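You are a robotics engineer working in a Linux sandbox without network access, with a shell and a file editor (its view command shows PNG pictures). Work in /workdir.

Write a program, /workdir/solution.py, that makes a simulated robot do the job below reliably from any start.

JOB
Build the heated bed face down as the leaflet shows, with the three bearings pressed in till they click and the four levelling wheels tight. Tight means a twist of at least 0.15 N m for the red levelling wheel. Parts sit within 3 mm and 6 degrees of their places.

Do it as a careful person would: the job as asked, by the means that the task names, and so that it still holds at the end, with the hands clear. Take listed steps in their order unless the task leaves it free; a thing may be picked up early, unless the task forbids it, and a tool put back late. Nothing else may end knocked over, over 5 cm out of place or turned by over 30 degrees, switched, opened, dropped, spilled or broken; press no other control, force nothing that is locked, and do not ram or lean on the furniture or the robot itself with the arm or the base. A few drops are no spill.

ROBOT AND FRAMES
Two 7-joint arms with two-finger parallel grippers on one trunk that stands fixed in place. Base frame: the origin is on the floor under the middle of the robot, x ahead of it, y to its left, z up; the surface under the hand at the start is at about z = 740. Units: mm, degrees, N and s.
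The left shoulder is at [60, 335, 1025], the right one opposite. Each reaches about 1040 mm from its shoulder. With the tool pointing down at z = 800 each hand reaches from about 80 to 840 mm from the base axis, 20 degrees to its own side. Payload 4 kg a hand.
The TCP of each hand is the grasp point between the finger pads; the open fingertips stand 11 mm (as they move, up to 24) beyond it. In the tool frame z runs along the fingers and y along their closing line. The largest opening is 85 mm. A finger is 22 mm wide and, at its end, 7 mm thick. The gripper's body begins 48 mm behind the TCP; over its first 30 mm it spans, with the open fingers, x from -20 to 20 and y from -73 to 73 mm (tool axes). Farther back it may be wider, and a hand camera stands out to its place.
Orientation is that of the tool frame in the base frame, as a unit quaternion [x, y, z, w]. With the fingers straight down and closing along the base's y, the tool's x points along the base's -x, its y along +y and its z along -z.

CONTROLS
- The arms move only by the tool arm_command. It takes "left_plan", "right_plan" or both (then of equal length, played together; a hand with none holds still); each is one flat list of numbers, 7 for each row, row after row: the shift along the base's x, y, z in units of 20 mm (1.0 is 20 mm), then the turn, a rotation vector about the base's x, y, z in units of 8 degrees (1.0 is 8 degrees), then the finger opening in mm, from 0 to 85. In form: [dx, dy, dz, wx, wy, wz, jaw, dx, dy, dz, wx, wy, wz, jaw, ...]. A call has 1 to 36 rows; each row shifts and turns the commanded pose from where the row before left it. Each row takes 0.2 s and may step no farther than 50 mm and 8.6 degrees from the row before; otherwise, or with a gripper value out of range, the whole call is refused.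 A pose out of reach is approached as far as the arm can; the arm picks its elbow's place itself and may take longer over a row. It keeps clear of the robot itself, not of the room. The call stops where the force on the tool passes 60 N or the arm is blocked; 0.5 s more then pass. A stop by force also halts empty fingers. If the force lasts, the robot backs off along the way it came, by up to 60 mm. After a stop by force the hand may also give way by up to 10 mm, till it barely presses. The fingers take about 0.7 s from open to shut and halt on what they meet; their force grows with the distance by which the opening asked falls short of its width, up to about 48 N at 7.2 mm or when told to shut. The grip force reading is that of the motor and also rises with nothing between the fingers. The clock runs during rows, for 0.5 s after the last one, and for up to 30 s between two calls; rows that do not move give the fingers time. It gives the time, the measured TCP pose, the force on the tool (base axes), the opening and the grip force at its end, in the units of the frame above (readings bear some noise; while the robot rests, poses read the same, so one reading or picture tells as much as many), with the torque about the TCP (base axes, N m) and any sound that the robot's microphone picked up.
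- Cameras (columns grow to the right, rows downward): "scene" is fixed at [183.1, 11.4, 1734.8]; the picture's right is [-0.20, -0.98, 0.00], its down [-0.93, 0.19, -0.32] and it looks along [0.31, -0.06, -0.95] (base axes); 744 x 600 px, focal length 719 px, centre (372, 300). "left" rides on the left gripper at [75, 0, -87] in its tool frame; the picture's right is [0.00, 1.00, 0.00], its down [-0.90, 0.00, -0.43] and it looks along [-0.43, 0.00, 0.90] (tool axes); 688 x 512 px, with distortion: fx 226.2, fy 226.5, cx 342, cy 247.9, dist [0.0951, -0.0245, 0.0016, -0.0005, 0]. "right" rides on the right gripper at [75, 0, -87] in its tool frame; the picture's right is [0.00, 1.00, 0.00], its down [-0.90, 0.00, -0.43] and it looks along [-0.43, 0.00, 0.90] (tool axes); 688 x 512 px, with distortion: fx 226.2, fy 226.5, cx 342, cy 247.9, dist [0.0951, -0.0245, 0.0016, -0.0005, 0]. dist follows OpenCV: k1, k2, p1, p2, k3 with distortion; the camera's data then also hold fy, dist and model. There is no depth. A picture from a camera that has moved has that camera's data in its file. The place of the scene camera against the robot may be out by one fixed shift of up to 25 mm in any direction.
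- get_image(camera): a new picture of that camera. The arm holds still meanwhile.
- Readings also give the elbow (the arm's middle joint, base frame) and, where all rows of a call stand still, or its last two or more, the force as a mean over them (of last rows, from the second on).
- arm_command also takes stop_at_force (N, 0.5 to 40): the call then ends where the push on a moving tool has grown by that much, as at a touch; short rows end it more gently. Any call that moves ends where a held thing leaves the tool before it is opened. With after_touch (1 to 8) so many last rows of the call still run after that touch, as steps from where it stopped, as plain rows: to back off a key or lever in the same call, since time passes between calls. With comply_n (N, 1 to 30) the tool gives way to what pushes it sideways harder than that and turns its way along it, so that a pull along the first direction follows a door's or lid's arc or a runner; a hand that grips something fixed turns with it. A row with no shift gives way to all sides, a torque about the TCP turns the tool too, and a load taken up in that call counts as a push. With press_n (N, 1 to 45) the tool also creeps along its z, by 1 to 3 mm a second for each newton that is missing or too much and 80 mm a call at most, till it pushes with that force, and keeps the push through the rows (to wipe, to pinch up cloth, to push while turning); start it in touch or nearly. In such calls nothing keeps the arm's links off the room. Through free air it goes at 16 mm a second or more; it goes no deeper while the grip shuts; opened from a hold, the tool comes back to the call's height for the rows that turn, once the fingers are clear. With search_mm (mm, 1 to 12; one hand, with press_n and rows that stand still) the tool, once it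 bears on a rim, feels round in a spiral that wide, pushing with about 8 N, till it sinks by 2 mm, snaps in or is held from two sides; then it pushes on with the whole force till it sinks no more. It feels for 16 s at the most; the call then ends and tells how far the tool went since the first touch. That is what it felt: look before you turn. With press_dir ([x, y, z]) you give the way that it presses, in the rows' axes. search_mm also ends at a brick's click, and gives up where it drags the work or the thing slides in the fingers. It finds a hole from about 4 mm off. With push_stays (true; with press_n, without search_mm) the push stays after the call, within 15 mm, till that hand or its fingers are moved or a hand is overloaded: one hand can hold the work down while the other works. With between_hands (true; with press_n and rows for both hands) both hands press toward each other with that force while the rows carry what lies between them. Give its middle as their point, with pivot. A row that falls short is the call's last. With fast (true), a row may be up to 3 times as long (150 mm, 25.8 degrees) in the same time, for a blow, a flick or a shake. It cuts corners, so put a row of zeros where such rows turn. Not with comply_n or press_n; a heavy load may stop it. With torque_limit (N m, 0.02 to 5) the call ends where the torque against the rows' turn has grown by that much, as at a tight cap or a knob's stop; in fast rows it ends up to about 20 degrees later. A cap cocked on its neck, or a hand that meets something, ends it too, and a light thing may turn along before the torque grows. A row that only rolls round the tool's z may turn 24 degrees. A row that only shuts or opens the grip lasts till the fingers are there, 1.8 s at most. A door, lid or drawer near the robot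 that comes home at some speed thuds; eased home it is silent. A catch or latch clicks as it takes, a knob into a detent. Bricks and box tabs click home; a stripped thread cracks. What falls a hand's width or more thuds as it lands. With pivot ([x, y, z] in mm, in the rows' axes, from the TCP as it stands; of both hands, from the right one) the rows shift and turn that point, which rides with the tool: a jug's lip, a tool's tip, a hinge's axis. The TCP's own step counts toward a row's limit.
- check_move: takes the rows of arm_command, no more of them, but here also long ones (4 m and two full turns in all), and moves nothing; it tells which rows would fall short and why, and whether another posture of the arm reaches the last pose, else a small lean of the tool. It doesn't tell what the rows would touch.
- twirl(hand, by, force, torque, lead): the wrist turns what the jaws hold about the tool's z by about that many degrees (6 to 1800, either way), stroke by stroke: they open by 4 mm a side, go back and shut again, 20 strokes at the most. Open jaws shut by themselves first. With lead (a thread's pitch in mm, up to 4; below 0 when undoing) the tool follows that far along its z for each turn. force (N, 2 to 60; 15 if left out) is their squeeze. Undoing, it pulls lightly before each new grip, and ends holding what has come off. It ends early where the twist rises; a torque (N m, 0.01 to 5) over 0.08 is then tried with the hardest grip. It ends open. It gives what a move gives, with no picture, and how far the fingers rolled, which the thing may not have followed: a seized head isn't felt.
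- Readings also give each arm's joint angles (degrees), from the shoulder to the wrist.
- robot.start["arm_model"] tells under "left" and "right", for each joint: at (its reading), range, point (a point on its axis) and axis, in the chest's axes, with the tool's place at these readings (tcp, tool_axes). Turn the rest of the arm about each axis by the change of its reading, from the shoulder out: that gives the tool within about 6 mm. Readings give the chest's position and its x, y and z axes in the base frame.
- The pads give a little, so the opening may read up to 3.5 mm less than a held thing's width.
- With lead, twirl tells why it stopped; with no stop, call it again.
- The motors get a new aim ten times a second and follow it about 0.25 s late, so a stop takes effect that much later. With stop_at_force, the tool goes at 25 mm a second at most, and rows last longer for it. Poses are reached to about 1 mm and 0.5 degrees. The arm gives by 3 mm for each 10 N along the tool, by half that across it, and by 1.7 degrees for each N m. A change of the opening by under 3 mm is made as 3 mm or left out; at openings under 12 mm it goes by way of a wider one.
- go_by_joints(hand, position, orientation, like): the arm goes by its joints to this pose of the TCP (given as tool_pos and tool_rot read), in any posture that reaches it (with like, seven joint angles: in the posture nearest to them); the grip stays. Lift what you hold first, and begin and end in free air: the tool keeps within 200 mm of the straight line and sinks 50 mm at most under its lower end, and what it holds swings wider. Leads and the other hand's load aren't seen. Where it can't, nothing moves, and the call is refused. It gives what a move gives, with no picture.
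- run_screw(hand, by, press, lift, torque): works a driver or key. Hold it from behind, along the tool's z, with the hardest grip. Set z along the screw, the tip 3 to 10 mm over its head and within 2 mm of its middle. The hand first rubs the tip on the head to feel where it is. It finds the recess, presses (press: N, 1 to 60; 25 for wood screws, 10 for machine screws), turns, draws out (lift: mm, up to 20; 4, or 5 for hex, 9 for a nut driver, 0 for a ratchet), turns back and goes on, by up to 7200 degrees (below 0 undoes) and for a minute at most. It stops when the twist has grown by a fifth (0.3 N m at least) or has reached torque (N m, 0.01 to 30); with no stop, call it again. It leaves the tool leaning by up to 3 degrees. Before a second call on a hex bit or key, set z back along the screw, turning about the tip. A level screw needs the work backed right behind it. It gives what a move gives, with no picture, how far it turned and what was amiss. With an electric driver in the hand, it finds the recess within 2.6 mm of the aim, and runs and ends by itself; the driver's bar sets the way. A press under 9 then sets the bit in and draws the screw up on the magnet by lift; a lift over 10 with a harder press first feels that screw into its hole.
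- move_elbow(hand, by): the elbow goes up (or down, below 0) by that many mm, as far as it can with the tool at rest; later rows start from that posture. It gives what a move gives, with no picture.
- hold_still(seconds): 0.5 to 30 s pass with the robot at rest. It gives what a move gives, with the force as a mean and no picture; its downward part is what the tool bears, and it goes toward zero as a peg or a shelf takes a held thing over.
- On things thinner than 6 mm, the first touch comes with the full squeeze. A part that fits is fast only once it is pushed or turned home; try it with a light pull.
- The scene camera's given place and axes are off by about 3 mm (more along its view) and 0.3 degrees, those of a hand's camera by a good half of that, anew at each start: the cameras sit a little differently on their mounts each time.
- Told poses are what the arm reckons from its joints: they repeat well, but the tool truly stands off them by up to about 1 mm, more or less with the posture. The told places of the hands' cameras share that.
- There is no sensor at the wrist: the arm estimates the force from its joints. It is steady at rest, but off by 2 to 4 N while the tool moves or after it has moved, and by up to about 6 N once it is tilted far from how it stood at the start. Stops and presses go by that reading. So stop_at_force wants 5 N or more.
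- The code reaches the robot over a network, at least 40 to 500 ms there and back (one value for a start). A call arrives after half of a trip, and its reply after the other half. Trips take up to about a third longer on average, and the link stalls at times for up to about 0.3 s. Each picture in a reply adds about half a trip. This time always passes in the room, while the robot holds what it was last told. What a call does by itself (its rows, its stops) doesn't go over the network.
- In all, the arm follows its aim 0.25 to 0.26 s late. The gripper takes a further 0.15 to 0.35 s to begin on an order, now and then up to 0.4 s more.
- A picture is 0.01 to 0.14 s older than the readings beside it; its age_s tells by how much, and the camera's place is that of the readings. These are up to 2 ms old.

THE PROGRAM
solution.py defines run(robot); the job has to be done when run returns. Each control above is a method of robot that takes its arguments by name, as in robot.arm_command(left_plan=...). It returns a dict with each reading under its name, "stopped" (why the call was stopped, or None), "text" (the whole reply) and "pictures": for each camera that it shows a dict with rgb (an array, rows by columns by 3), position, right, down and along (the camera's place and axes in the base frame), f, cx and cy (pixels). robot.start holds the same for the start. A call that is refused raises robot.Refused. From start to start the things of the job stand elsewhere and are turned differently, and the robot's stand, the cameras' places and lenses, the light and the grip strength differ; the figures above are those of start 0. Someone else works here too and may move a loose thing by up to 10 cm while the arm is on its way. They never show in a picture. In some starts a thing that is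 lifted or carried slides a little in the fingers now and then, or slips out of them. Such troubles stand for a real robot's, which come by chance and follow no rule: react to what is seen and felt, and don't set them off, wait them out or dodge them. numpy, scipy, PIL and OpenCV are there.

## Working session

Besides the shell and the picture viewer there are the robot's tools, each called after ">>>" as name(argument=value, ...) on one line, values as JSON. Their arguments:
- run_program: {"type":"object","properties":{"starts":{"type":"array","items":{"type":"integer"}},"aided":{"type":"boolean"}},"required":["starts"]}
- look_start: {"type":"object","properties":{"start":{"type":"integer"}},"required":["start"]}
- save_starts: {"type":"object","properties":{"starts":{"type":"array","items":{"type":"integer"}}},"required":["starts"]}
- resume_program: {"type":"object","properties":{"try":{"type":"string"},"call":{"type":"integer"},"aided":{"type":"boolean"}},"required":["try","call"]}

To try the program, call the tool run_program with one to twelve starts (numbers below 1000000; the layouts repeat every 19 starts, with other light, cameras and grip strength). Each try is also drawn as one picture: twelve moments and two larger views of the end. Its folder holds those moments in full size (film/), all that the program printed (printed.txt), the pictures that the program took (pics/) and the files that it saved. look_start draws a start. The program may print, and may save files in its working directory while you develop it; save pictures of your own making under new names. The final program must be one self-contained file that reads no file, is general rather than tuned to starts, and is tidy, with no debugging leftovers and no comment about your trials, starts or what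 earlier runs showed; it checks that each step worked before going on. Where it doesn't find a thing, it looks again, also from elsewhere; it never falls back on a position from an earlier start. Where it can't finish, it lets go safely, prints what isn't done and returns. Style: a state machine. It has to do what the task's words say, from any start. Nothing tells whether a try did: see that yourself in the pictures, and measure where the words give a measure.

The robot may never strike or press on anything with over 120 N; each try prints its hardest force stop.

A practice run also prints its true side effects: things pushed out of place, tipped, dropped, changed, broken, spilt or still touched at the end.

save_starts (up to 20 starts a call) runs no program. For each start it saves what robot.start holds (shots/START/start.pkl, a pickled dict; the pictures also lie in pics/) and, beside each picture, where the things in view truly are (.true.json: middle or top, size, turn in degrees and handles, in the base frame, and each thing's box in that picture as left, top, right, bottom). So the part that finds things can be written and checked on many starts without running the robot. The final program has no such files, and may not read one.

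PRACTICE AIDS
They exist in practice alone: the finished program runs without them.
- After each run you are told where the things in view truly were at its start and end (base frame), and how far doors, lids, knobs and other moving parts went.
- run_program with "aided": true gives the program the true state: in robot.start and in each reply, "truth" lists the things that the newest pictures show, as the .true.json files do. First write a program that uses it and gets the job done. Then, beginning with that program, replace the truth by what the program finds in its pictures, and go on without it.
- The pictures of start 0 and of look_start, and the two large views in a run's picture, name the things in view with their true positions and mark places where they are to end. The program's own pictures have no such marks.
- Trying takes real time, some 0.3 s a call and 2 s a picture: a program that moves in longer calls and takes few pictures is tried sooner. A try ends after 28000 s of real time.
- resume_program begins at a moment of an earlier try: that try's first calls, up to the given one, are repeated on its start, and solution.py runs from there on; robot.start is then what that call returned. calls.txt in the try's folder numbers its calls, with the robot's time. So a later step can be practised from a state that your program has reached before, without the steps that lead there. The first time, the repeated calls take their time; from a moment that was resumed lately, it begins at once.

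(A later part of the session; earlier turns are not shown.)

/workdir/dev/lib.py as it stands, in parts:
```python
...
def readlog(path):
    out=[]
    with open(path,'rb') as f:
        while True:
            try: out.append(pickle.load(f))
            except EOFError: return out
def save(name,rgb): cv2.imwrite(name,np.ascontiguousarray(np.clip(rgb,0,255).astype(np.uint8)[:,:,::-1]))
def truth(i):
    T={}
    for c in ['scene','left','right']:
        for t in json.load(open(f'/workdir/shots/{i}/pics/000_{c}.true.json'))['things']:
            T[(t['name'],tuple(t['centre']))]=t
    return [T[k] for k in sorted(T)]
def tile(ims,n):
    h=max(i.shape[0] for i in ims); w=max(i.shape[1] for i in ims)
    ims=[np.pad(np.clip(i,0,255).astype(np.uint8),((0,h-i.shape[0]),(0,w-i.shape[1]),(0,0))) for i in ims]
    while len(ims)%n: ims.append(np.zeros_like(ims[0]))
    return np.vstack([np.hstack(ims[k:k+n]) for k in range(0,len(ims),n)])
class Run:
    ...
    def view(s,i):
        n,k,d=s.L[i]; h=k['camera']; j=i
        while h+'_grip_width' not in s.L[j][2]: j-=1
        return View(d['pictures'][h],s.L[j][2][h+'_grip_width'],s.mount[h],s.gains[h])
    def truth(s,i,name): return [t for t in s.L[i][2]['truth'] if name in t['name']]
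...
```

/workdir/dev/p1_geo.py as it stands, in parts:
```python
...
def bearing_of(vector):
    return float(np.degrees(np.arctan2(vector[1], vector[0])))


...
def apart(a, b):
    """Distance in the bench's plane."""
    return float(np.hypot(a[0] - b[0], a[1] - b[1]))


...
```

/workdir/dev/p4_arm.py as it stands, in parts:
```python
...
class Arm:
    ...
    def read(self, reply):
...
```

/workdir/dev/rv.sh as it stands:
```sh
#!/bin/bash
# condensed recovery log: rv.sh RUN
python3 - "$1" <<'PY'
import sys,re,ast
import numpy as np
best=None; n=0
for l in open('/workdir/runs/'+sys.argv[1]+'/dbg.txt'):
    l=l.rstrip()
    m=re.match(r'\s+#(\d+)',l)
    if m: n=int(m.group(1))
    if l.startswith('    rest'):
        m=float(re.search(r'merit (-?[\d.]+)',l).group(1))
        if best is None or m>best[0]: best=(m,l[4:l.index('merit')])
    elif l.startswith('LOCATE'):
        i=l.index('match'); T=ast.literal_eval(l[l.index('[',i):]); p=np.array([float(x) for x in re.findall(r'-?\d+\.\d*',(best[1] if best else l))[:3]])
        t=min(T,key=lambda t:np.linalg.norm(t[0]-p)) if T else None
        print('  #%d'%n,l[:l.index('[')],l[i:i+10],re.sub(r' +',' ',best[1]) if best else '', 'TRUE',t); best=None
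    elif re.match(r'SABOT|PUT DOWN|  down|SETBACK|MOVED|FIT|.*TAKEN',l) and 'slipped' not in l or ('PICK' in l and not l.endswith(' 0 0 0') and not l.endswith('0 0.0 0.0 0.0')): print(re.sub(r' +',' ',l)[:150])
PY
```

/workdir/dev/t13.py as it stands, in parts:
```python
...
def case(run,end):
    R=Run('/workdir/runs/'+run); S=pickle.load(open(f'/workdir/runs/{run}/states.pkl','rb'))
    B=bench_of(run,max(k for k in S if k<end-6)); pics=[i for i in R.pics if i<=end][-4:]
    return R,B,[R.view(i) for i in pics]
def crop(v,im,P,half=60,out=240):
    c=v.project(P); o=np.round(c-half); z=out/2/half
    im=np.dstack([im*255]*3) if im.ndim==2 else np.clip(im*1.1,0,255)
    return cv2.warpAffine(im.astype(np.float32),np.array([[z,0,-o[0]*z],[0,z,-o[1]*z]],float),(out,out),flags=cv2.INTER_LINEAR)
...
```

```bash
cd /workdir/dev; python3 - <<'EOF'
from lib import *
R=Run('/workdir/runs/022_start46'); a=R.view(164).rgb; b=R.view(170).rgb
R2=Run('/workdir/runs/022_start45'); c=R2.view(386).rgb; d=R2.view(388).rgb
save('/tmp/a.png',tile([a,b,c,d],2))
EOF
ls ../runs/022_start43/film
```

```text
00_0s.png
01_57s.png
02_95s.png
03_169s.png
04_266s.png
05_368s.png
06_571s.png
07_749s.png
08_922s.png
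09_1143s.png
10_1338s.png
11_1587s.png
```

View /tmp/a.png

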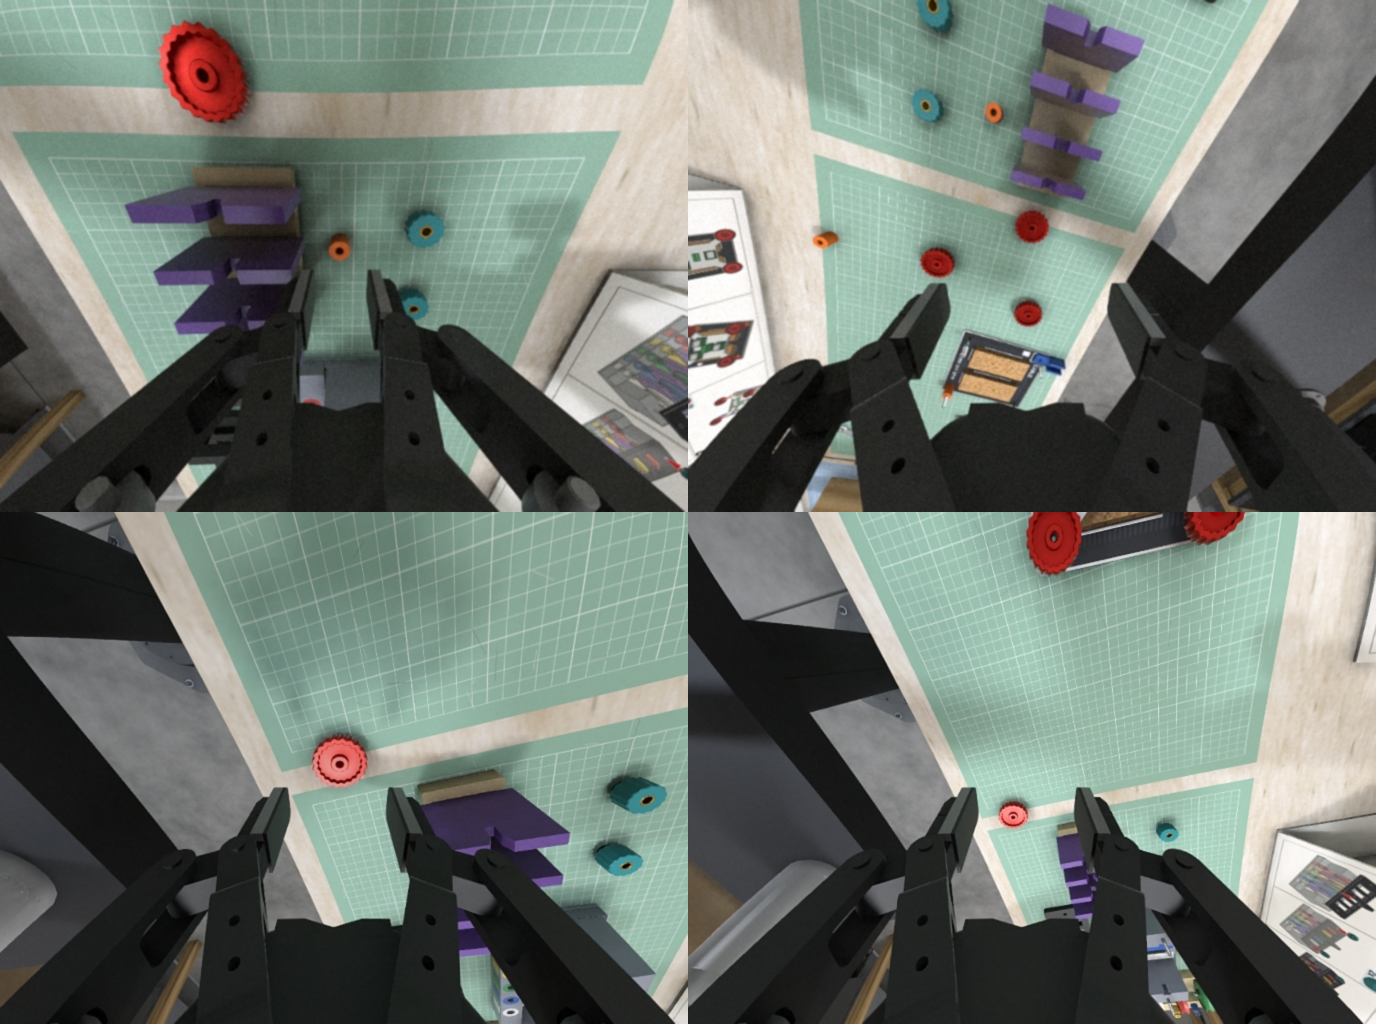

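```bash
cd /workdir/dev; python3 - <<'EOF'
from lib import *
L=readlog('/workdir/runs/022_start43/log.pkl')
for k in list(range(563,564))+list(range(578,630)):
    nm,kw,d=L[k]
    if nm!='arm_command': print(k,nm); continue
    r=np.array(kw['left_plan']).reshape(-1,7)
    if len(r)==1 and abs(r[0,5])<0.1 and r[0,6]==L[k-1][1].get('left_plan',[0]*7)[-1]: continue
    y=Rotation.from_quat(d['left_tool_rot']).as_matrix(); 
    print(k,'%.0f'%(r[:,5].sum()*8),r[-1,6],'yaw %.1f'%bearing_of(-y[:,0]),d['left_tool_pos'],'F',d['left_force'][:2],'Tz',d['left_ft_torque'][2],'w',d['left_grip_width'],'| R',d['right_tool_pos'],d['right_force'],'S'*bool(d['stopped']))
EOF
```

```text
563 -319 37.0 yaw 85.8 [534.6, 13.6, 794.1] F [0.1, -0.7] Tz 0.13 w 41.2 | R [580.6, -127.5, 764.4] [0.2, 0.6, 11.4] S
578 -5 34.0 yaw -109.8 [534.6, 12.9, 794.0] F [-1.5, -0.6] Tz 0.15 w 40.7 | R [580.6, -127.1, 764.3] [1.5, 1.7, 10.7] 
579 -5 34.0 yaw -114.9 [534.7, 13.1, 794.0] F [0.0, -1.0] Tz 0.1 w 40.7 | R [580.6, -127.0, 764.3] [1.5, 1.5, 11.2] 
580 0 50.0 yaw -114.9 [534.5, 12.9, 794.3] F [0.7, -2.0] Tz 0.09 w 50.0 | R [580.5, -127.3, 764.2] [1.9, 1.9, 9.0] 
581 0 37.0 yaw -114.8 [534.7, 12.9, 794.6] F [1.9, -2.3] Tz 0.06 w 40.7 | R [580.5, -127.3, 764.3] [1.2, 1.1, 11.4] 
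582 -319 37.0 yaw 58.8 [537.1, 15.4, 793.6] F [-0.5, 0.2] Tz -0.04 w 40.7 | R [580.9, -128.3, 764.3] [1.6, -0.5, 10.8] S
583 0 50.0 yaw 58.9 [537.0, 15.3, 793.9] F [0.0, -0.3] Tz 0.02 w 50.4 | R [580.9, -128.1, 764.2] [1.5, 0.3, 9.6] 
584 234 50.0 yaw -66.9 [536.6, 14.7, 793.1] F [0.2, -0.6] Tz -0.01 w 50.4 | R [580.9, -128.0, 764.3] [1.4, -0.1, 11.4] 
589 -8 50.0 yaw -75.2 [534.8, 12.9, 794.9] F [-0.4, -1.5] Tz -0.18 w 50.4 | R [580.8, -128.0, 764.2] [1.5, 0.6, 8.6] 
590 0 34.0 yaw -75.0 [535.8, 14.0, 795.7] F [3.0, 0.5] Tz -0.11 w 42.0 | R [581.0, -127.7, 764.2] [0.4, -0.7, 12.9] 
591 -5 34.0 yaw -79.9 [535.8, 13.9, 795.0] F [0.2, 1.0] Tz -0.04 w 41.6 | R [580.9, -127.7, 764.2] [1.5, 0.8, 8.9] 
592 -5 34.0 yaw -85.1 [535.5, 13.8, 794.9] F [3.1, -0.5] Tz 0.01 w 41.2 | R [580.9, -127.6, 764.2] [0.7, 0.5, 10.6] 
593 -5 34.0 yaw -89.8 [535.0, 13.0, 794.8] F [0.6, 0.0] Tz 0.21 w 40.5 | R [580.9, -127.5, 764.2] [0.7, 0.0, 11.2] 
594 0 50.0 yaw -89.8 [534.9, 13.0, 795.1] F [0.0, -0.6] Tz 0.11 w 50.0 | R [580.9, -127.5, 764.2] [-0.1, -0.7, 12.6] 
595 0 37.0 yaw -89.8 [535.0, 13.2, 795.1] F [0.2, -0.8] Tz 0.07 w 40.5 | R [580.8, -127.5, 764.2] [0.6, 0.3, 10.7] 
596 -319 37.0 yaw -93.8 [534.1, 12.9, 794.5] F [-3.0, -1.3] Tz -0.13 w 40.7 | R [580.8, -127.7, 764.2] [1.1, 0.8, 8.7] S
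597 0 50.0 yaw -93.2 [534.9, 13.4, 794.7] F [-0.5, -1.7] Tz 0.05 w 50.0 | R [580.8, -127.6, 764.1] [0.1, -2.0, 14.2] 
598 26 50.0 yaw -66.6 [534.6, 13.2, 795.4] F [-0.8, -0.9] Tz -0.16 w 50.0 | R [580.8, -127.6, 764.1] [1.1, 0.7, 8.3] 
603 -8 50.0 yaw -74.9 [535.5, 13.3, 794.7] F [-0.8, -1.8] Tz 0.05 w 50.0 | R [580.8, -127.7, 764.1] [1.0, 0.4, 9.5] 
604 0 34.0 yaw -74.7 [535.2, 13.3, 794.7] F [-2.2, 0.2] Tz 0.11 w 41.6 | R [580.9, -127.5, 764.2] [0.5, -0.5, 11.9] 
605 -5 34.0 yaw -79.9 [535.3, 13.0, 794.5] F [2.0, -0.1] Tz 0.14 w 42.0 | R [580.8, -127.3, 764.0] [0.3, 0.0, 11.6] 
606 -5 34.0 yaw -84.6 [534.9, 13.1, 794.4] F [0.5, -1.3] Tz 0.1 w 42.0 | R [580.7, -127.1, 764.5] [0.6, 0.2, 12.2] 
607 -5 34.0 yaw -89.8 [534.8, 13.2, 794.5] F [0.3, -1.4] Tz 0.07 w 41.2 | R [580.7, -127.0, 764.5] [0.8, 1.0, 11.4] 
608 -5 34.0 yaw -94.8 [534.5, 12.3, 794.5] F [-0.2, -2.2] Tz 0.01 w 40.7 | R [580.7, -127.0, 764.5] [1.1, 1.7, 9.1] 
609 -5 34.0 yaw -99.6 [536.0, 13.9, 794.5] F [1.0, 0.1] Tz 0.19 w 40.7 | R [580.7, -126.6, 764.4] [1.0, 2.4, 9.1] 
610 -5 34.0 yaw -104.2 [535.7, 13.0, 794.5] F [0.5, 1.2] Tz 0.22 w 41.2 | R [580.4, -126.7, 764.3] [0.0, 0.5, 12.2] 
611 -5 34.0 yaw -109.5 [535.9, 12.8, 794.4] F [3.3, -0.3] Tz 0.13 w 41.6 | R [580.3, -126.8, 764.5] [-0.6, 0.0, 11.7] 
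612 -5 34.0 yaw -114.7 [535.7, 12.9, 794.5] F [0.9, -0.1] Tz 0.09 w 42.0 | R [580.2, -126.4, 764.2] [-0.3, 2.0, 8.4] 
613 0 50.0 yaw -115.0 [535.4, 12.8, 794.7] F [-0.3, -0.6] Tz -0.01 w 50.0 | R [580.3, -126.8, 764.2] [-1.1, -0.4, 12.6] 
614 0 37.0 yaw -115.0 [535.7, 12.9, 795.0] F [0.9, -0.6] Tz 0.0 w 42.0 | R [580.4, -126.7, 764.2] [-0.6, 1.0, 10.4] 
615 -319 37.0 yaw -135.0 [534.6, 13.1, 794.3] F [-0.5, -3.2] Tz -0.17 w 40.7 | R [580.5, -126.6, 764.5] [1.8, 2.9, 6.2] S
616 0 50.0 yaw -134.8 [534.3, 14.2, 794.5] F [-0.1, -1.5] Tz -0.08 w 50.0 | R [580.1, -127.5, 764.2] [-0.1, 1.0, 11.3] 
617 68 50.0 yaw -66.7 [534.8, 14.7, 794.3] F [2.0, -1.1] Tz 0.08 w 50.4 | R [580.1, -127.1, 764.5] [0.5, 3.0, 8.2] 
620 -8 50.0 yaw -75.2 [533.8, 11.9, 794.9] F [-0.4, -1.5] Tz 0.14 w 50.0 | R [580.3, -127.5, 764.2] [-1.4, 0.4, 11.3] 
621 0 34.0 yaw -74.6 [534.8, 13.2, 795.5] F [3.0, -0.8] Tz 0.24 w 41.2 | R [580.1, -127.0, 764.1] [-2.4, 0.3, 12.9] 
622 -5 34.0 yaw -79.6 [534.0, 13.2, 795.2] F [1.8, -2.2] Tz 0.23 w 41.6 | R [580.3, -126.7, 764.1] [-1.4, 1.4, 9.9] 
623 -5 34.0 yaw -84.6 [533.9, 13.1, 795.0] F [1.7, -0.7] Tz 0.37 w 41.6 | R [580.3, -126.5, 764.2] [-1.6, 1.4, 11.1] 
624 -5 34.0 yaw -89.5 [534.0, 12.9, 794.7] F [2.8, -0.1] Tz 0.38 w 41.6 | R [580.4, -126.2, 764.1] [-1.1, 2.6, 9.2] 
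625 -5 34.0 yaw -94.8 [534.0, 11.9, 794.1] F [3.9, -1.5] Tz 0.09 w 42.0 | R [580.1, -126.2, 764.2] [-0.5, 4.1, 9.4] 
626 -5 34.0 yaw -100.0 [533.8, 11.1, 794.1] F [2.4, -3.4] Tz 0.16 w 40.7 | R [580.3, -125.8, 764.2] [-0.4, 4.1, 7.4] 
627 -5 34.0 yaw -105.0 [534.9, 10.7, 794.8] F [1.7, -5.4] Tz 0.21 w 39.2 | R [580.4, -125.3, 764.1] [1.1, 5.1, 5.8] 
628 -5 34.0 yaw -110.2 [533.4, 12.1, 795.0] F [0.5, -2.6] Tz 0.16 w 24.4 | R [579.9, -127.5, 762.4] [-0.7, 0.8, 11.1] S
629 -5 34.0 yaw -115.1 [533.3, 11.7, 794.8] F [0.0, -1.1] Tz 0.22 w 34.4 | R [579.9, -127.5, 762.4] [-0.6, 0.9, 10.9] 
```

View /workdir/runs/022_start43/film/08_922s.png

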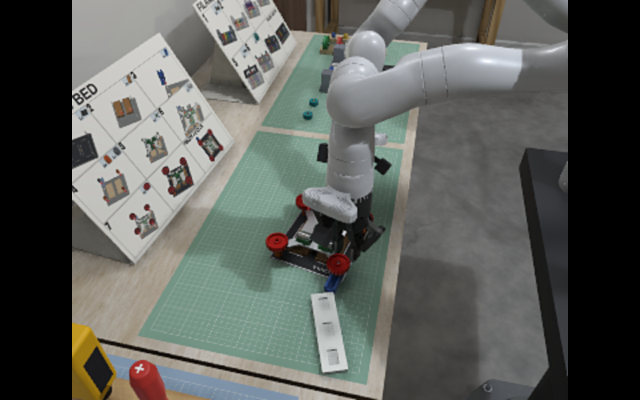

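```bash
cd /workdir/dev; cat > t19.py <<'EOF'
from lib import *
for run in sys.argv[1:]:
    L=readlog(f'/workdir/runs/{run}/log.pkl'); out=[]; cur=None
    for k,(nm,kw,d) in enumerate(L):
        if nm!='arm_command': continue
        h='left' if 'left_plan' in kw else 'right'; r=np.array(kw[h+'_plan']).reshape(-1,7); a=r[:,5].sum()*8
        if len(r)==1 and abs(a+8)<0.01 and r[0,6]==50: cur=[k,h[0],d[h+'_ft_torque'][2],[]]; out.append(cur)
        elif cur and len(r)==1 and r[0,6]==34: cur[3].append((d[h+'_ft_torque'][2]-cur[2],d[h+'_grip_width'],d[h+'_grip_force'],d[h+'_tool_pos'][2]))
        else: cur=None
    print(run)
    for k,h,idle,s in out: print(' ',k,h,'z%.1f gf%.0f'%(s[0][3],s[0][2]),' '.join('%.2f/%.1f'%x[:2] for x in s))
EOF
python3 t19.py 022_start43 022_start46 022_start42 022_start38
```

```text
022_start43
  551 l z795.0 gf26 -0.01/42.0 0.07/42.0 0.11/42.0 0.18/42.0 0.08/42.0 0.08/42.0 0.28/42.0 0.17/42.0 -0.01/42.0
  570 l z794.7 gf22 0.02/41.6 0.03/41.6 0.12/41.6 0.06/41.6 0.18/41.6 0.17/41.2 0.06/41.2 0.12/40.7 0.07/40.7
  589 l z795.7 gf26 0.07/42.0 0.14/41.6 0.19/41.2 0.39/40.5
  603 l z794.7 gf26 0.06/41.6 0.09/42.0 0.05/42.0 0.02/41.2 -0.04/40.7 0.14/40.7 0.17/41.2 0.08/41.6 0.04/42.0
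  620 l z795.5 gf22 0.10/41.2 0.09/41.6 0.23/41.6 0.24/41.6 -0.05/42.0 0.02/40.7 0.07/39.2 0.02/24.4 0.08/34.4
  667 l z795.9 gf23 0.00/41.6 0.16/42.0 0.30/41.6 0.20/41.2 0.14/40.5 0.28/41.2 0.18/41.6 0.14/42.0 0.18/42.0
  686 l z795.1 gf23 0.03/41.6 0.19/42.0 0.17/42.0 0.19/41.6 -0.11/40.7 0.21/40.7 0.25/41.6 0.21/42.0 0.04/42.0
  702 l z795.9 gf23 0.11/41.6 0.20/42.0 0.15/42.0 -0.06/41.6 -0.20/41.2 0.00/40.7 0.28/41.2 0.17/41.6 0.09/42.0
  721 l z795.9 gf26 0.19/41.2 0.20/41.6 0.39/42.0
  734 l z795.7 gf24 0.39/41.2 0.12/41.6 0.09/42.0 -0.01/42.0 -0.12/41.6 -0.21/40.7 0.25/40.7 0.34/41.6 0.18/41.6
  753 l z795.3 gf22 -0.05/40.7 -0.18/40.5 -0.21/39.6 0.08/38.8 0.06/38.4 0.17/37.9 -0.02/33.6 -0.16/33.6 0.08/34.0
  801 l z795.1 gf26 -0.03/42.0 -0.25/41.6 -0.35/40.7 0.18/40.7 0.38/41.2
  823 l z795.3 gf26 0.03/42.0 0.03/42.0 0.13/42.0 -0.13/42.0 -0.05/42.0 -0.01/42.0 0.01/42.0 0.04/42.0 0.04/42.0
  854 l z795.8 gf23 0.06/41.6 0.20/41.6 0.17/40.7 0.00/40.7 0.16/40.5 0.10/40.5 0.12/40.7 0.24/40.7 0.28/40.7
  873 l z794.8 gf23 0.29/40.7 0.43/40.7
  915 r z794.9 gf24 0.02/41.2 0.22/41.2 0.11/41.2 0.11/41.2 0.01/41.2 -0.04/41.2 -0.10/41.2 -0.06/41.2 -0.14/41.2
  934 r z795.0 gf26 -0.08/42.0 -0.11/42.0 0.01/42.0 0.03/42.0 -0.07/42.0 -0.03/42.0 -0.02/42.0 -0.08/42.0 -0.15/42.0
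  953 r z794.6 gf26 0.03/42.0 0.12/42.0 0.07/42.0 0.17/42.0 -0.01/42.0 0.02/42.0 0.11/42.0 0.10/42.0 0.24/42.0
  970 r z794.9 gf23 0.00/41.6 0.24/42.0 0.28/42.0 0.09/41.6 -0.05/41.2 0.17/40.7 0.24/41.2 0.28/41.6 0.23/42.0
  989 r z795.0 gf23 -0.05/41.2 0.17/41.6 0.19/42.0 0.24/42.0 -0.01/41.6 -0.22/40.7 0.23/40.7 0.25/41.2 0.34/41.6
  1052 r z795.4 gf25 -0.07/41.6 0.01/40.7 0.37/40.7
022_start46
  703 r z794.6 gf31 0.03/41.2 0.28/41.2 0.54/41.2
  729 r z794.6 gf35 -0.04/41.6 -0.13/41.6 -0.09/41.6 -0.06/41.6 -0.10/41.6 0.03/41.6 0.05/41.6 -0.06/41.6 -0.20/41.6
  748 r z795.2 gf36 -0.02/41.6 -0.04/41.6 0.09/41.6 0.17/41.6 0.17/41.6 0.15/41.6 0.23/41.6 0.13/41.6 0.21/41.6
  767 r z794.3 gf36 -0.02/41.6 -0.04/41.6 -0.01/41.6 -0.08/41.6 -0.07/41.6 -0.06/41.6 -0.09/41.6 0.01/41.6 -0.06/41.6
  794 r z795.2 gf31 -0.02/41.2 0.53/41.2
  844 l z795.1 gf35 0.09/42.0 0.34/42.0 0.48/42.0
  883 l z795.7 gf28 -0.01/40.4 0.33/40.8 0.39/40.8
022_start42
  397 r z794.7 gf45 0.24/41.6 0.39/41.6
  437 r z794.9 gf45 -0.09/41.9 0.23/41.9 0.35/41.9 0.29/41.6 0.13/40.9 0.31/40.3 0.28/40.9 0.48/40.9
  497 l z795.6 gf45 0.00/41.9 0.23/41.9 0.33/41.9 0.42/41.9
  548 l z795.6 gf44 0.00/41.9 0.38/41.9
022_start38
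  449 l z795.5 gf27 -0.03/40.8 0.17/40.5 0.15/40.8 0.28/40.8 0.38/40.8
  489 l z794.5 gf28 0.03/41.5 -0.08/41.5 0.01/41.5 0.11/41.5 0.18/41.5 0.24/41.5 0.15/41.5 0.15/42.2 0.01/42.2
  508 l z794.9 gf27 0.03/41.5 0.43/41.5
  545 r z794.9 gf31 -0.04/42.2 -0.02/42.2 0.06/42.2 0.03/42.2 0.03/42.2 -0.11/42.2 -0.06/42.2 -0.04/42.2 -0.11/42.2
  568 r z794.7 gf32 0.01/42.2 0.23/42.2 0.36/42.2
  586 r z794.4 gf27 0.08/41.5 -0.06/41.1 0.14/40.5 0.32/40.8 0.24/41.1 0.33/41.1 0.30/41.5 0.33/42.2 0.24/41.5
  605 r z795.1 gf28 0.02/41.5 0.26/42.2 0.11/42.2 -0.20/41.1 -0.22/40.8 0.05/40.8 0.09/41.5 0.16/42.2 0.20/42.2
  624 r z794.9 gf28 0.00/41.5 0.33/42.2 0.07/42.2 -0.01/41.5 -0.03/40.8 0.40/40.8
  672 r z794.9 gf28 0.07/41.5 0.26/42.2 0.22/42.2 0.05/41.1 0.29/40.8 0.53/40.8
```

```bash
cd /workdir/dev; python3 - <<'EOF'
from lib import *
for run in sorted(glob.glob('/workdir/runs/022_*')+glob.glob('/workdir/runs/019_*')):
    L=readlog(run+'/log.pkl'); A={}
    for k,(nm,kw,d) in enumerate(L):
        if nm!='arm_command': continue
        h='left' if 'left_plan' in kw else 'right'; j=kw[h+'_plan'][-1]; w=d[h+'_grip_width']
        if w-j>1.5: A.setdefault((h[0],round(j)),[]).append((w-j,d[h+'_grip_force']))
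    print(run[-11:],'  '.join('%s%d:%.1f/%.0f'%(*k,*np.median(v,0)) for k,v in sorted(A.items()) if k[1] in (0,8,16,34,37,20)))
EOF
```

```text
019_start10 l34:8.0/36  r0:4.4/43  r34:7.7/36
019_start11 l8:5.7/26  l16:8.1/37  l20:7.9/37  l34:6.8/28  l37:4.6/18  r8:6.0/29  r34:7.6/37  r37:4.6/18
019_start12 l0:4.4/37  l8:6.0/24  l16:8.1/30  l20:7.9/34  l34:7.6/30  l37:4.4/19  r34:8.0/31  r37:4.6/18
/019_start3 l8:5.9/26  l16:8.0/35  l20:8.1/35  l34:6.8/26  l37:4.5/17  r0:4.3/41  r8:5.9/27  r34:7.2/28  r37:4.4/18
/019_start4 l8:6.0/28  l20:8.0/46  l34:8.0/41  l37:4.6/22  r8:6.0/28  r16:7.9/41  r34:8.0/41  r37:4.0/19
/019_start7 l8:5.9/26  r34:7.9/38
/019_start8 l8:5.6/22  l16:8.0/35  l20:8.0/35  l34:8.0/35  l37:4.4/17  r0:4.4/33  r8:5.6/23  r34:8.0/35  r37:4.6/17
/019_start9 l8:6.1/24  l16:8.1/34  l20:8.1/34  l34:6.5/26  l37:4.4/18  r0:4.4/40  r8:6.1/23  r34:8.2/30  r37:4.4/17
022_start38 l16:8.1/32  l20:7.9/36  l34:8.2/28  l37:4.5/18  r0:4.4/43  r8:5.9/24  r34:8.2/28  r37:4.5/18
022_start39 l16:7.9/37  l20:8.1/37  l34:6.8/37  l37:4.6/22  r0:4.4/35  r8:6.0/28  r34:8.1/37  r37:4.6/22
022_start40 l16:8.1/47  l20:8.1/46  l34:7.4/47  l37:4.4/25  r0:4.3/45  r8:5.6/30  r34:7.5/47  r37:4.5/26
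022_start41 l16:8.0/48  l20:8.1/48  l34:7.5/48  l37:4.5/27  r0:4.3/46  r8:5.7/31  r34:8.0/48  r37:4.5/27
022_start42 l8:5.9/31  l20:8.1/45  l34:7.9/45  l37:4.6/27  r8:5.5/30  r16:8.1/45  r34:7.6/45  r37:4.2/26
022_start43 l16:7.9/30  l20:8.0/30  l34:7.6/23  l37:4.4/18  r0:4.3/35  r8:6.0/21  r34:8.0/25  r37:4.4/18
022_start44 l8:5.9/24  l16:8.1/30  l20:8.1/38  l34:7.6/31  l37:4.6/19  r34:7.9/31  r37:4.6/19
022_start45 l8:6.0/21  l16:8.1/31  l20:8.0/31  l34:8.0/28  r34:8.0/31
022_start46 l8:5.6/22  l16:8.0/35  l20:8.0/35  l34:8.0/35  l37:4.6/18  r0:4.4/33  r8:6.0/23  r34:7.6/35  r37:4.6/18
022_start47 l8:5.6/25  l16:8.0/40  l20:8.0/40  l34:6.8/40  l37:4.6/22  r0:4.5/38  r8:5.6/26  r34:7.6/40  r37:4.6/23
```

```bash
cd /workdir/dev; bash rv.sh 022_start38 | grep -A1 -m1 LOCATE; python3 - <<'EOF'
from t13 import *
ims=[]
import re
n38=[int(m) for m in re.findall(r'#(\d+) LOCATE',os.popen('bash rv.sh 022_start38').read())]
for run,end,name in [('022_start45',347,0),('022_start38',n38[1],0)]:
    R,B,vs=case(run,end)
    T=R.truth(end,'wheel'); c=vs[0].camera.p*0.25+sum(v.camera.p for v in vs[1:])*0.25
    t=min(T,key=lambda t:apart(t['centre'],c)); P=np.array(t['centre']); print(t)
    ims+=[crop(v,v.rgb,P,45,360) for v in vs]
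save('/tmp/a.png',tile(ims,4))
EOF
```

```text
  #362 LOCATE levelling wheel 110  match 0.81 rest 0 [ 476.2 -331.4 748.25] yaw -5 [-0.01 2.22] sup 0.86  TRUE ([475.0, -331.0, 747.0], 107.0, 0)
  #370 LOCATE levelling wheel 0  match 0.65 rest 0 [ 476.25 -331.45 747.77] yaw 9 [-3.37 -0.49] sup 0.71  TRUE ([475.0, -331.0, 747.0], 107.0, 0)
{'name': 'red levelling wheel', 'centre': [621.0, -86.0, 747.0], 'size': [42.0, 42.0, 15.0], 'yaw': 115.0, 'tilt': 180, 'foot_top_z': [740.0, 755.0]}
{'name': 'red levelling wheel', 'centre': [475.0, -331.0, 747.0], 'size': [42.0, 42.0, 15.0], 'yaw': 107.0, 'tilt': 0, 'foot_top_z': [740.0, 755.0]}
```

View /tmp/a.png

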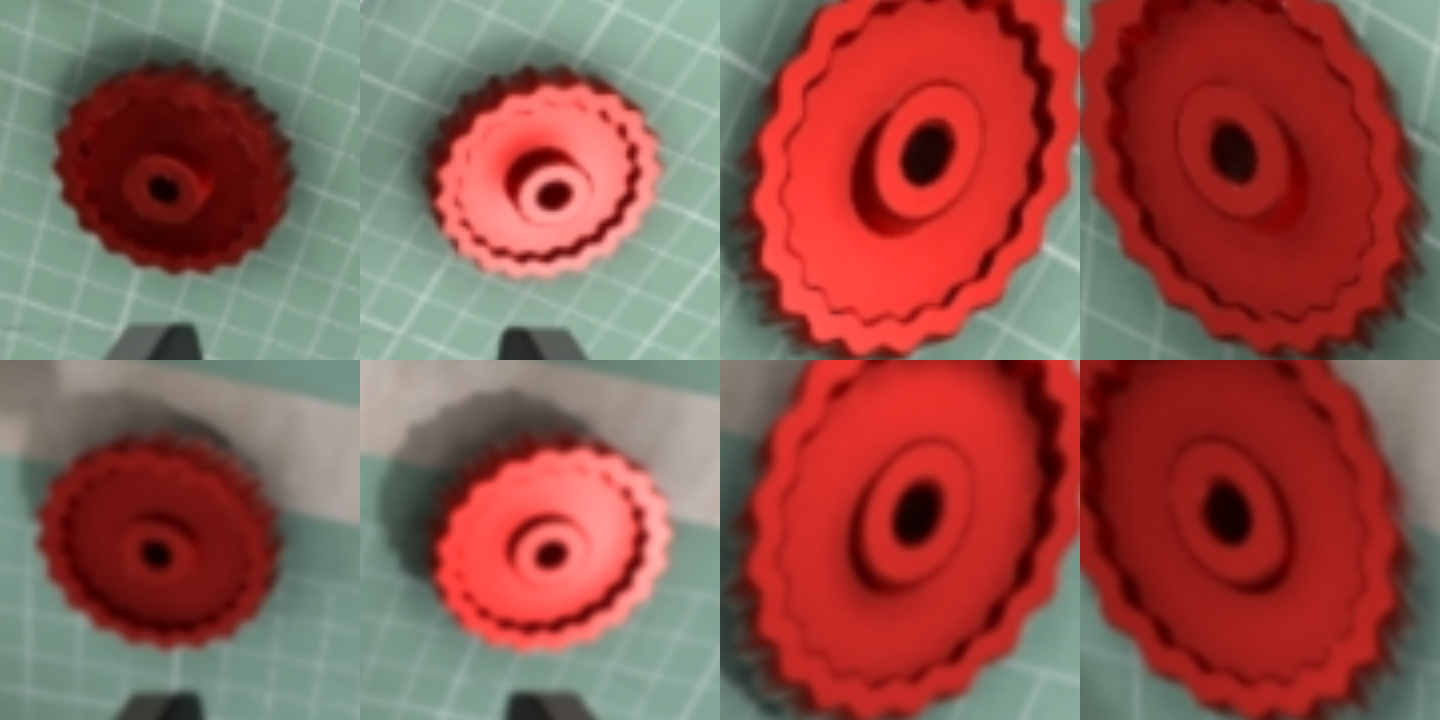

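```bash
cd /workdir/dev && ls && wc -l p*.py && cat mk.sh && cat p0_head.py p1_geo.py
```

```text
ed.py
inhand.py
lay.py
lib.py
mk.sh
old
p0_head.py
p1_geo.py
p2_parts.py
p3_see.py
p4_arm.py
p5_bench.py
p6_plan.py
p7_hands.py
p8_job.py
rv.sh
slides.py
slides2.py
t10.py
t11.py
t12.py
t13.py
t14.py
t15.py
t16.py
t17.py
t18.py
t19.py
t2.py
t3.py
t4.py
t5.py
t6.py
t7.py
t8.py
t9.py
top.py
tr.py
x1.py
x_log.py
x_sab.py
x_sab2.py
    12 p0_head.py
   143 p1_geo.py
   137 p2_parts.py
   502 p3_see.py
   133 p4_arm.py
   240 p5_bench.py
   179 p6_plan.py
   509 p7_hands.py
   227 p8_job.py
  2082 total
#!/bin/bash
# mk.sh [extra files]: debug build.  mk.sh final: clean build.
cd /workdir/dev
if [ "$1" = final ]; then cat p[0-9]_*.py | grep -v 'dbg(' > ../solution.py
else cat p[0-9]_*.py x_log.py "$@" > ../solution.py; fi
python3 -m py_compile ../solution.py; python3 -m pyflakes ../solution.py 2>/dev/null; date
"""Builds the heated bed of the leaflet: cork pads, cable bracket, spacers, carriage, bearings, wheels.

Lengths are in mm, angles in degrees, places in the robot's base frame.
"""
import functools
import itertools

import cv2
import numpy as np
from scipy import fft, ndimage
from scipy.optimize import least_squares
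from scipy.spatial.transform import Rotation


# ---------------------------------------------------------------- geometry

UP = np.array([0.0, 0.0, 1.0])
TOOL_DOWN = np.diag([-1.0, 1.0, -1.0])
CAMERA_AT = np.array([75.0, 0.0, -87.7])
CAMERA_AXES = Rotation.from_euler("y", 25.5, degrees=True).as_matrix()[[1, 0, 2]] * [[1], [-1], [1]]


def turn(vector):
    return Rotation.from_rotvec(np.array(vector, float), degrees=True).as_matrix()


def turn_vector(matrix):
    return Rotation.from_matrix(matrix).as_rotvec(degrees=True)


def spin(yaw):
    return turn([0.0, 0.0, yaw])


def heading(yaw):
    return np.array([np.cos(np.radians(yaw)), np.sin(np.radians(yaw)), 0.0])


def bearing_of(vector):
    return float(np.degrees(np.arctan2(vector[1], vector[0])))


def wrap(angle, period=360.0):
    return (angle + period / 2) % period - period / 2


def unit(vectors):
    return vectors / np.maximum(np.linalg.norm(vectors, axis=-1, keepdims=True), 1e-9)


def apart(a, b):
    """Distance in the bench's plane."""
    return float(np.hypot(a[0] - b[0], a[1] - b[1]))


def at_height(point, z):
    return np.array([point[0], point[1], z], float)


def lean_of(axis):
    """The turn about a level axis that takes the upright to this one."""
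    return unit(np.cross(UP, axis)) * np.degrees(np.arccos(np.clip(axis[2], -1, 1)))


class Pose:
    """A place and an orientation; calling it carries points from its own frame into the outer one."""

    def __init__(self, p, R=None):
        self.p = np.array(p, float)
        self.R = np.eye(3) if R is None else R

    def __call__(self, points):
        return np.asarray(points, float) @ self.R.T + self.p

    def __mul__(self, other):
        return Pose(self(other.p), self.R @ other.R)

    def inverse(self):
        return Pose(-self.p @ self.R, self.R.T)

    def moved(self, shift=(0, 0, 0), by=(0, 0, 0)):
        return Pose(self.p + shift, turn(by) @ self.R)

    @property
    def yaw(self):
        return bearing_of(self.R[:, 0])

    @property
    def lean(self):
        return lean_of(self.R[:, 2])

    def levelled(self, z):
        return Pose(at_height(self.p, z), spin(self.yaw))


def box(x0, x1, y0, y1, z0, z1):
    return np.array(list(itertools.product((x0, x1), (y0, y1), (z0, z1))), float)


def circle(radius, z, x=0.0, y=0.0, n=36):
    a = np.arange(n) * 2 * np.pi / n
    return np.c_[x + radius * np.cos(a), y + radius * np.sin(a), np.full(n, float(z))]


def cylinder(radius, z0, z1, x=0.0, y=0.0, n=36):
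    return np.vstack([circle(radius, z0, x, y, n), circle(radius, z1, x, y, n)])


def stroke(a, b, step=2.5):
    """Edge samples (place, direction) from a to b; seen from above, the brighter side is on the left."""
    a, b = np.array(a, float), np.array(b, float)
    n = max(2, int(np.linalg.norm(b - a) / step))
    return np.c_[a + np.outer((np.arange(n) + 0.5) / n, b - a), np.tile(unit(b - a), (n, 1))]


def frame_edges(x0, x1, y0, y1, z, inset=2.0, sides="SENW"):
    """Edge samples of a rectangle that is brighter inside."""
    lines = {"S": ((x0 + inset, y0, z), (x1 - inset, y0, z)), "E": ((x1, y0 + inset, z), (x1, y1 - inset, z)),
             "N": ((x1 - inset, y1, z), (x0 + inset, y1, z)), "W": ((x0, y1 - inset, z), (x0, y0 + inset, z))}
    return np.vstack([stroke(*lines[side]) for side in sides])


def ring_edges(radius, z, x=0.0, y=0.0, n=24):
    """Edge samples of a circle that is brighter inside."""
    points = circle(radius, z, x, y, n)
    return np.c_[points, np.cross(UP, unit(points - [x, y, z]))]


def darker(edges):
    return edges * [1, 1, 1, -1, -1, -1]


def finger_reach(opening):
    """How far the fingertips stand beyond the TCP: they swing forward on their links as they shut."""
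    return float(np.sqrt(57.5 ** 2 - (opening / 2 - 5.6) ** 2)) - 33.6


def gripper_solids(opening):
    """Convex pieces of the gripper in the tool frame."""
    tip, half = finger_reach(opening), opening / 2
    solids = [box(-18, 18, -38, 38, -80, -50)]
    for side in (1, -1):
        pad = box(-11, 11, half, half + 7, tip - 38, tip)
        back = np.vstack([box(-8, 8, half + 6, half + 13, tip - 7, tip - 7), box(-8, 8, half + 6, half + 15, tip - 38, tip - 38)])
        heel = np.vstack([box(-14, 14, half + 3, half + 26, tip - 36, tip - 36), box(-19, 19, half - 2, half + 32, tip - 52, tip - 44)])
        links = np.vstack([box(-19, 19, half - 2, half + 32, tip - 52, tip - 44), box(-19, 19, 3, 72, -80, -75)])
        solids += [piece * [1, side, 1] for piece in (pad, back, heel, links)]
    return solids


@functools.lru_cache(maxsize=None)
def gripper_points(opening):
    """Points all over the gripper and its camera, in the tool frame."""
    solids = gripper_solids(opening) + [box(20, 100, -25, 25, -125, -68)]
    return np.vstack([a + np.outer([0, 0.25, 0.5, 0.75, 1], b - a) for solid in solids for a, b in itertools.combinations(solid, 2)])
```

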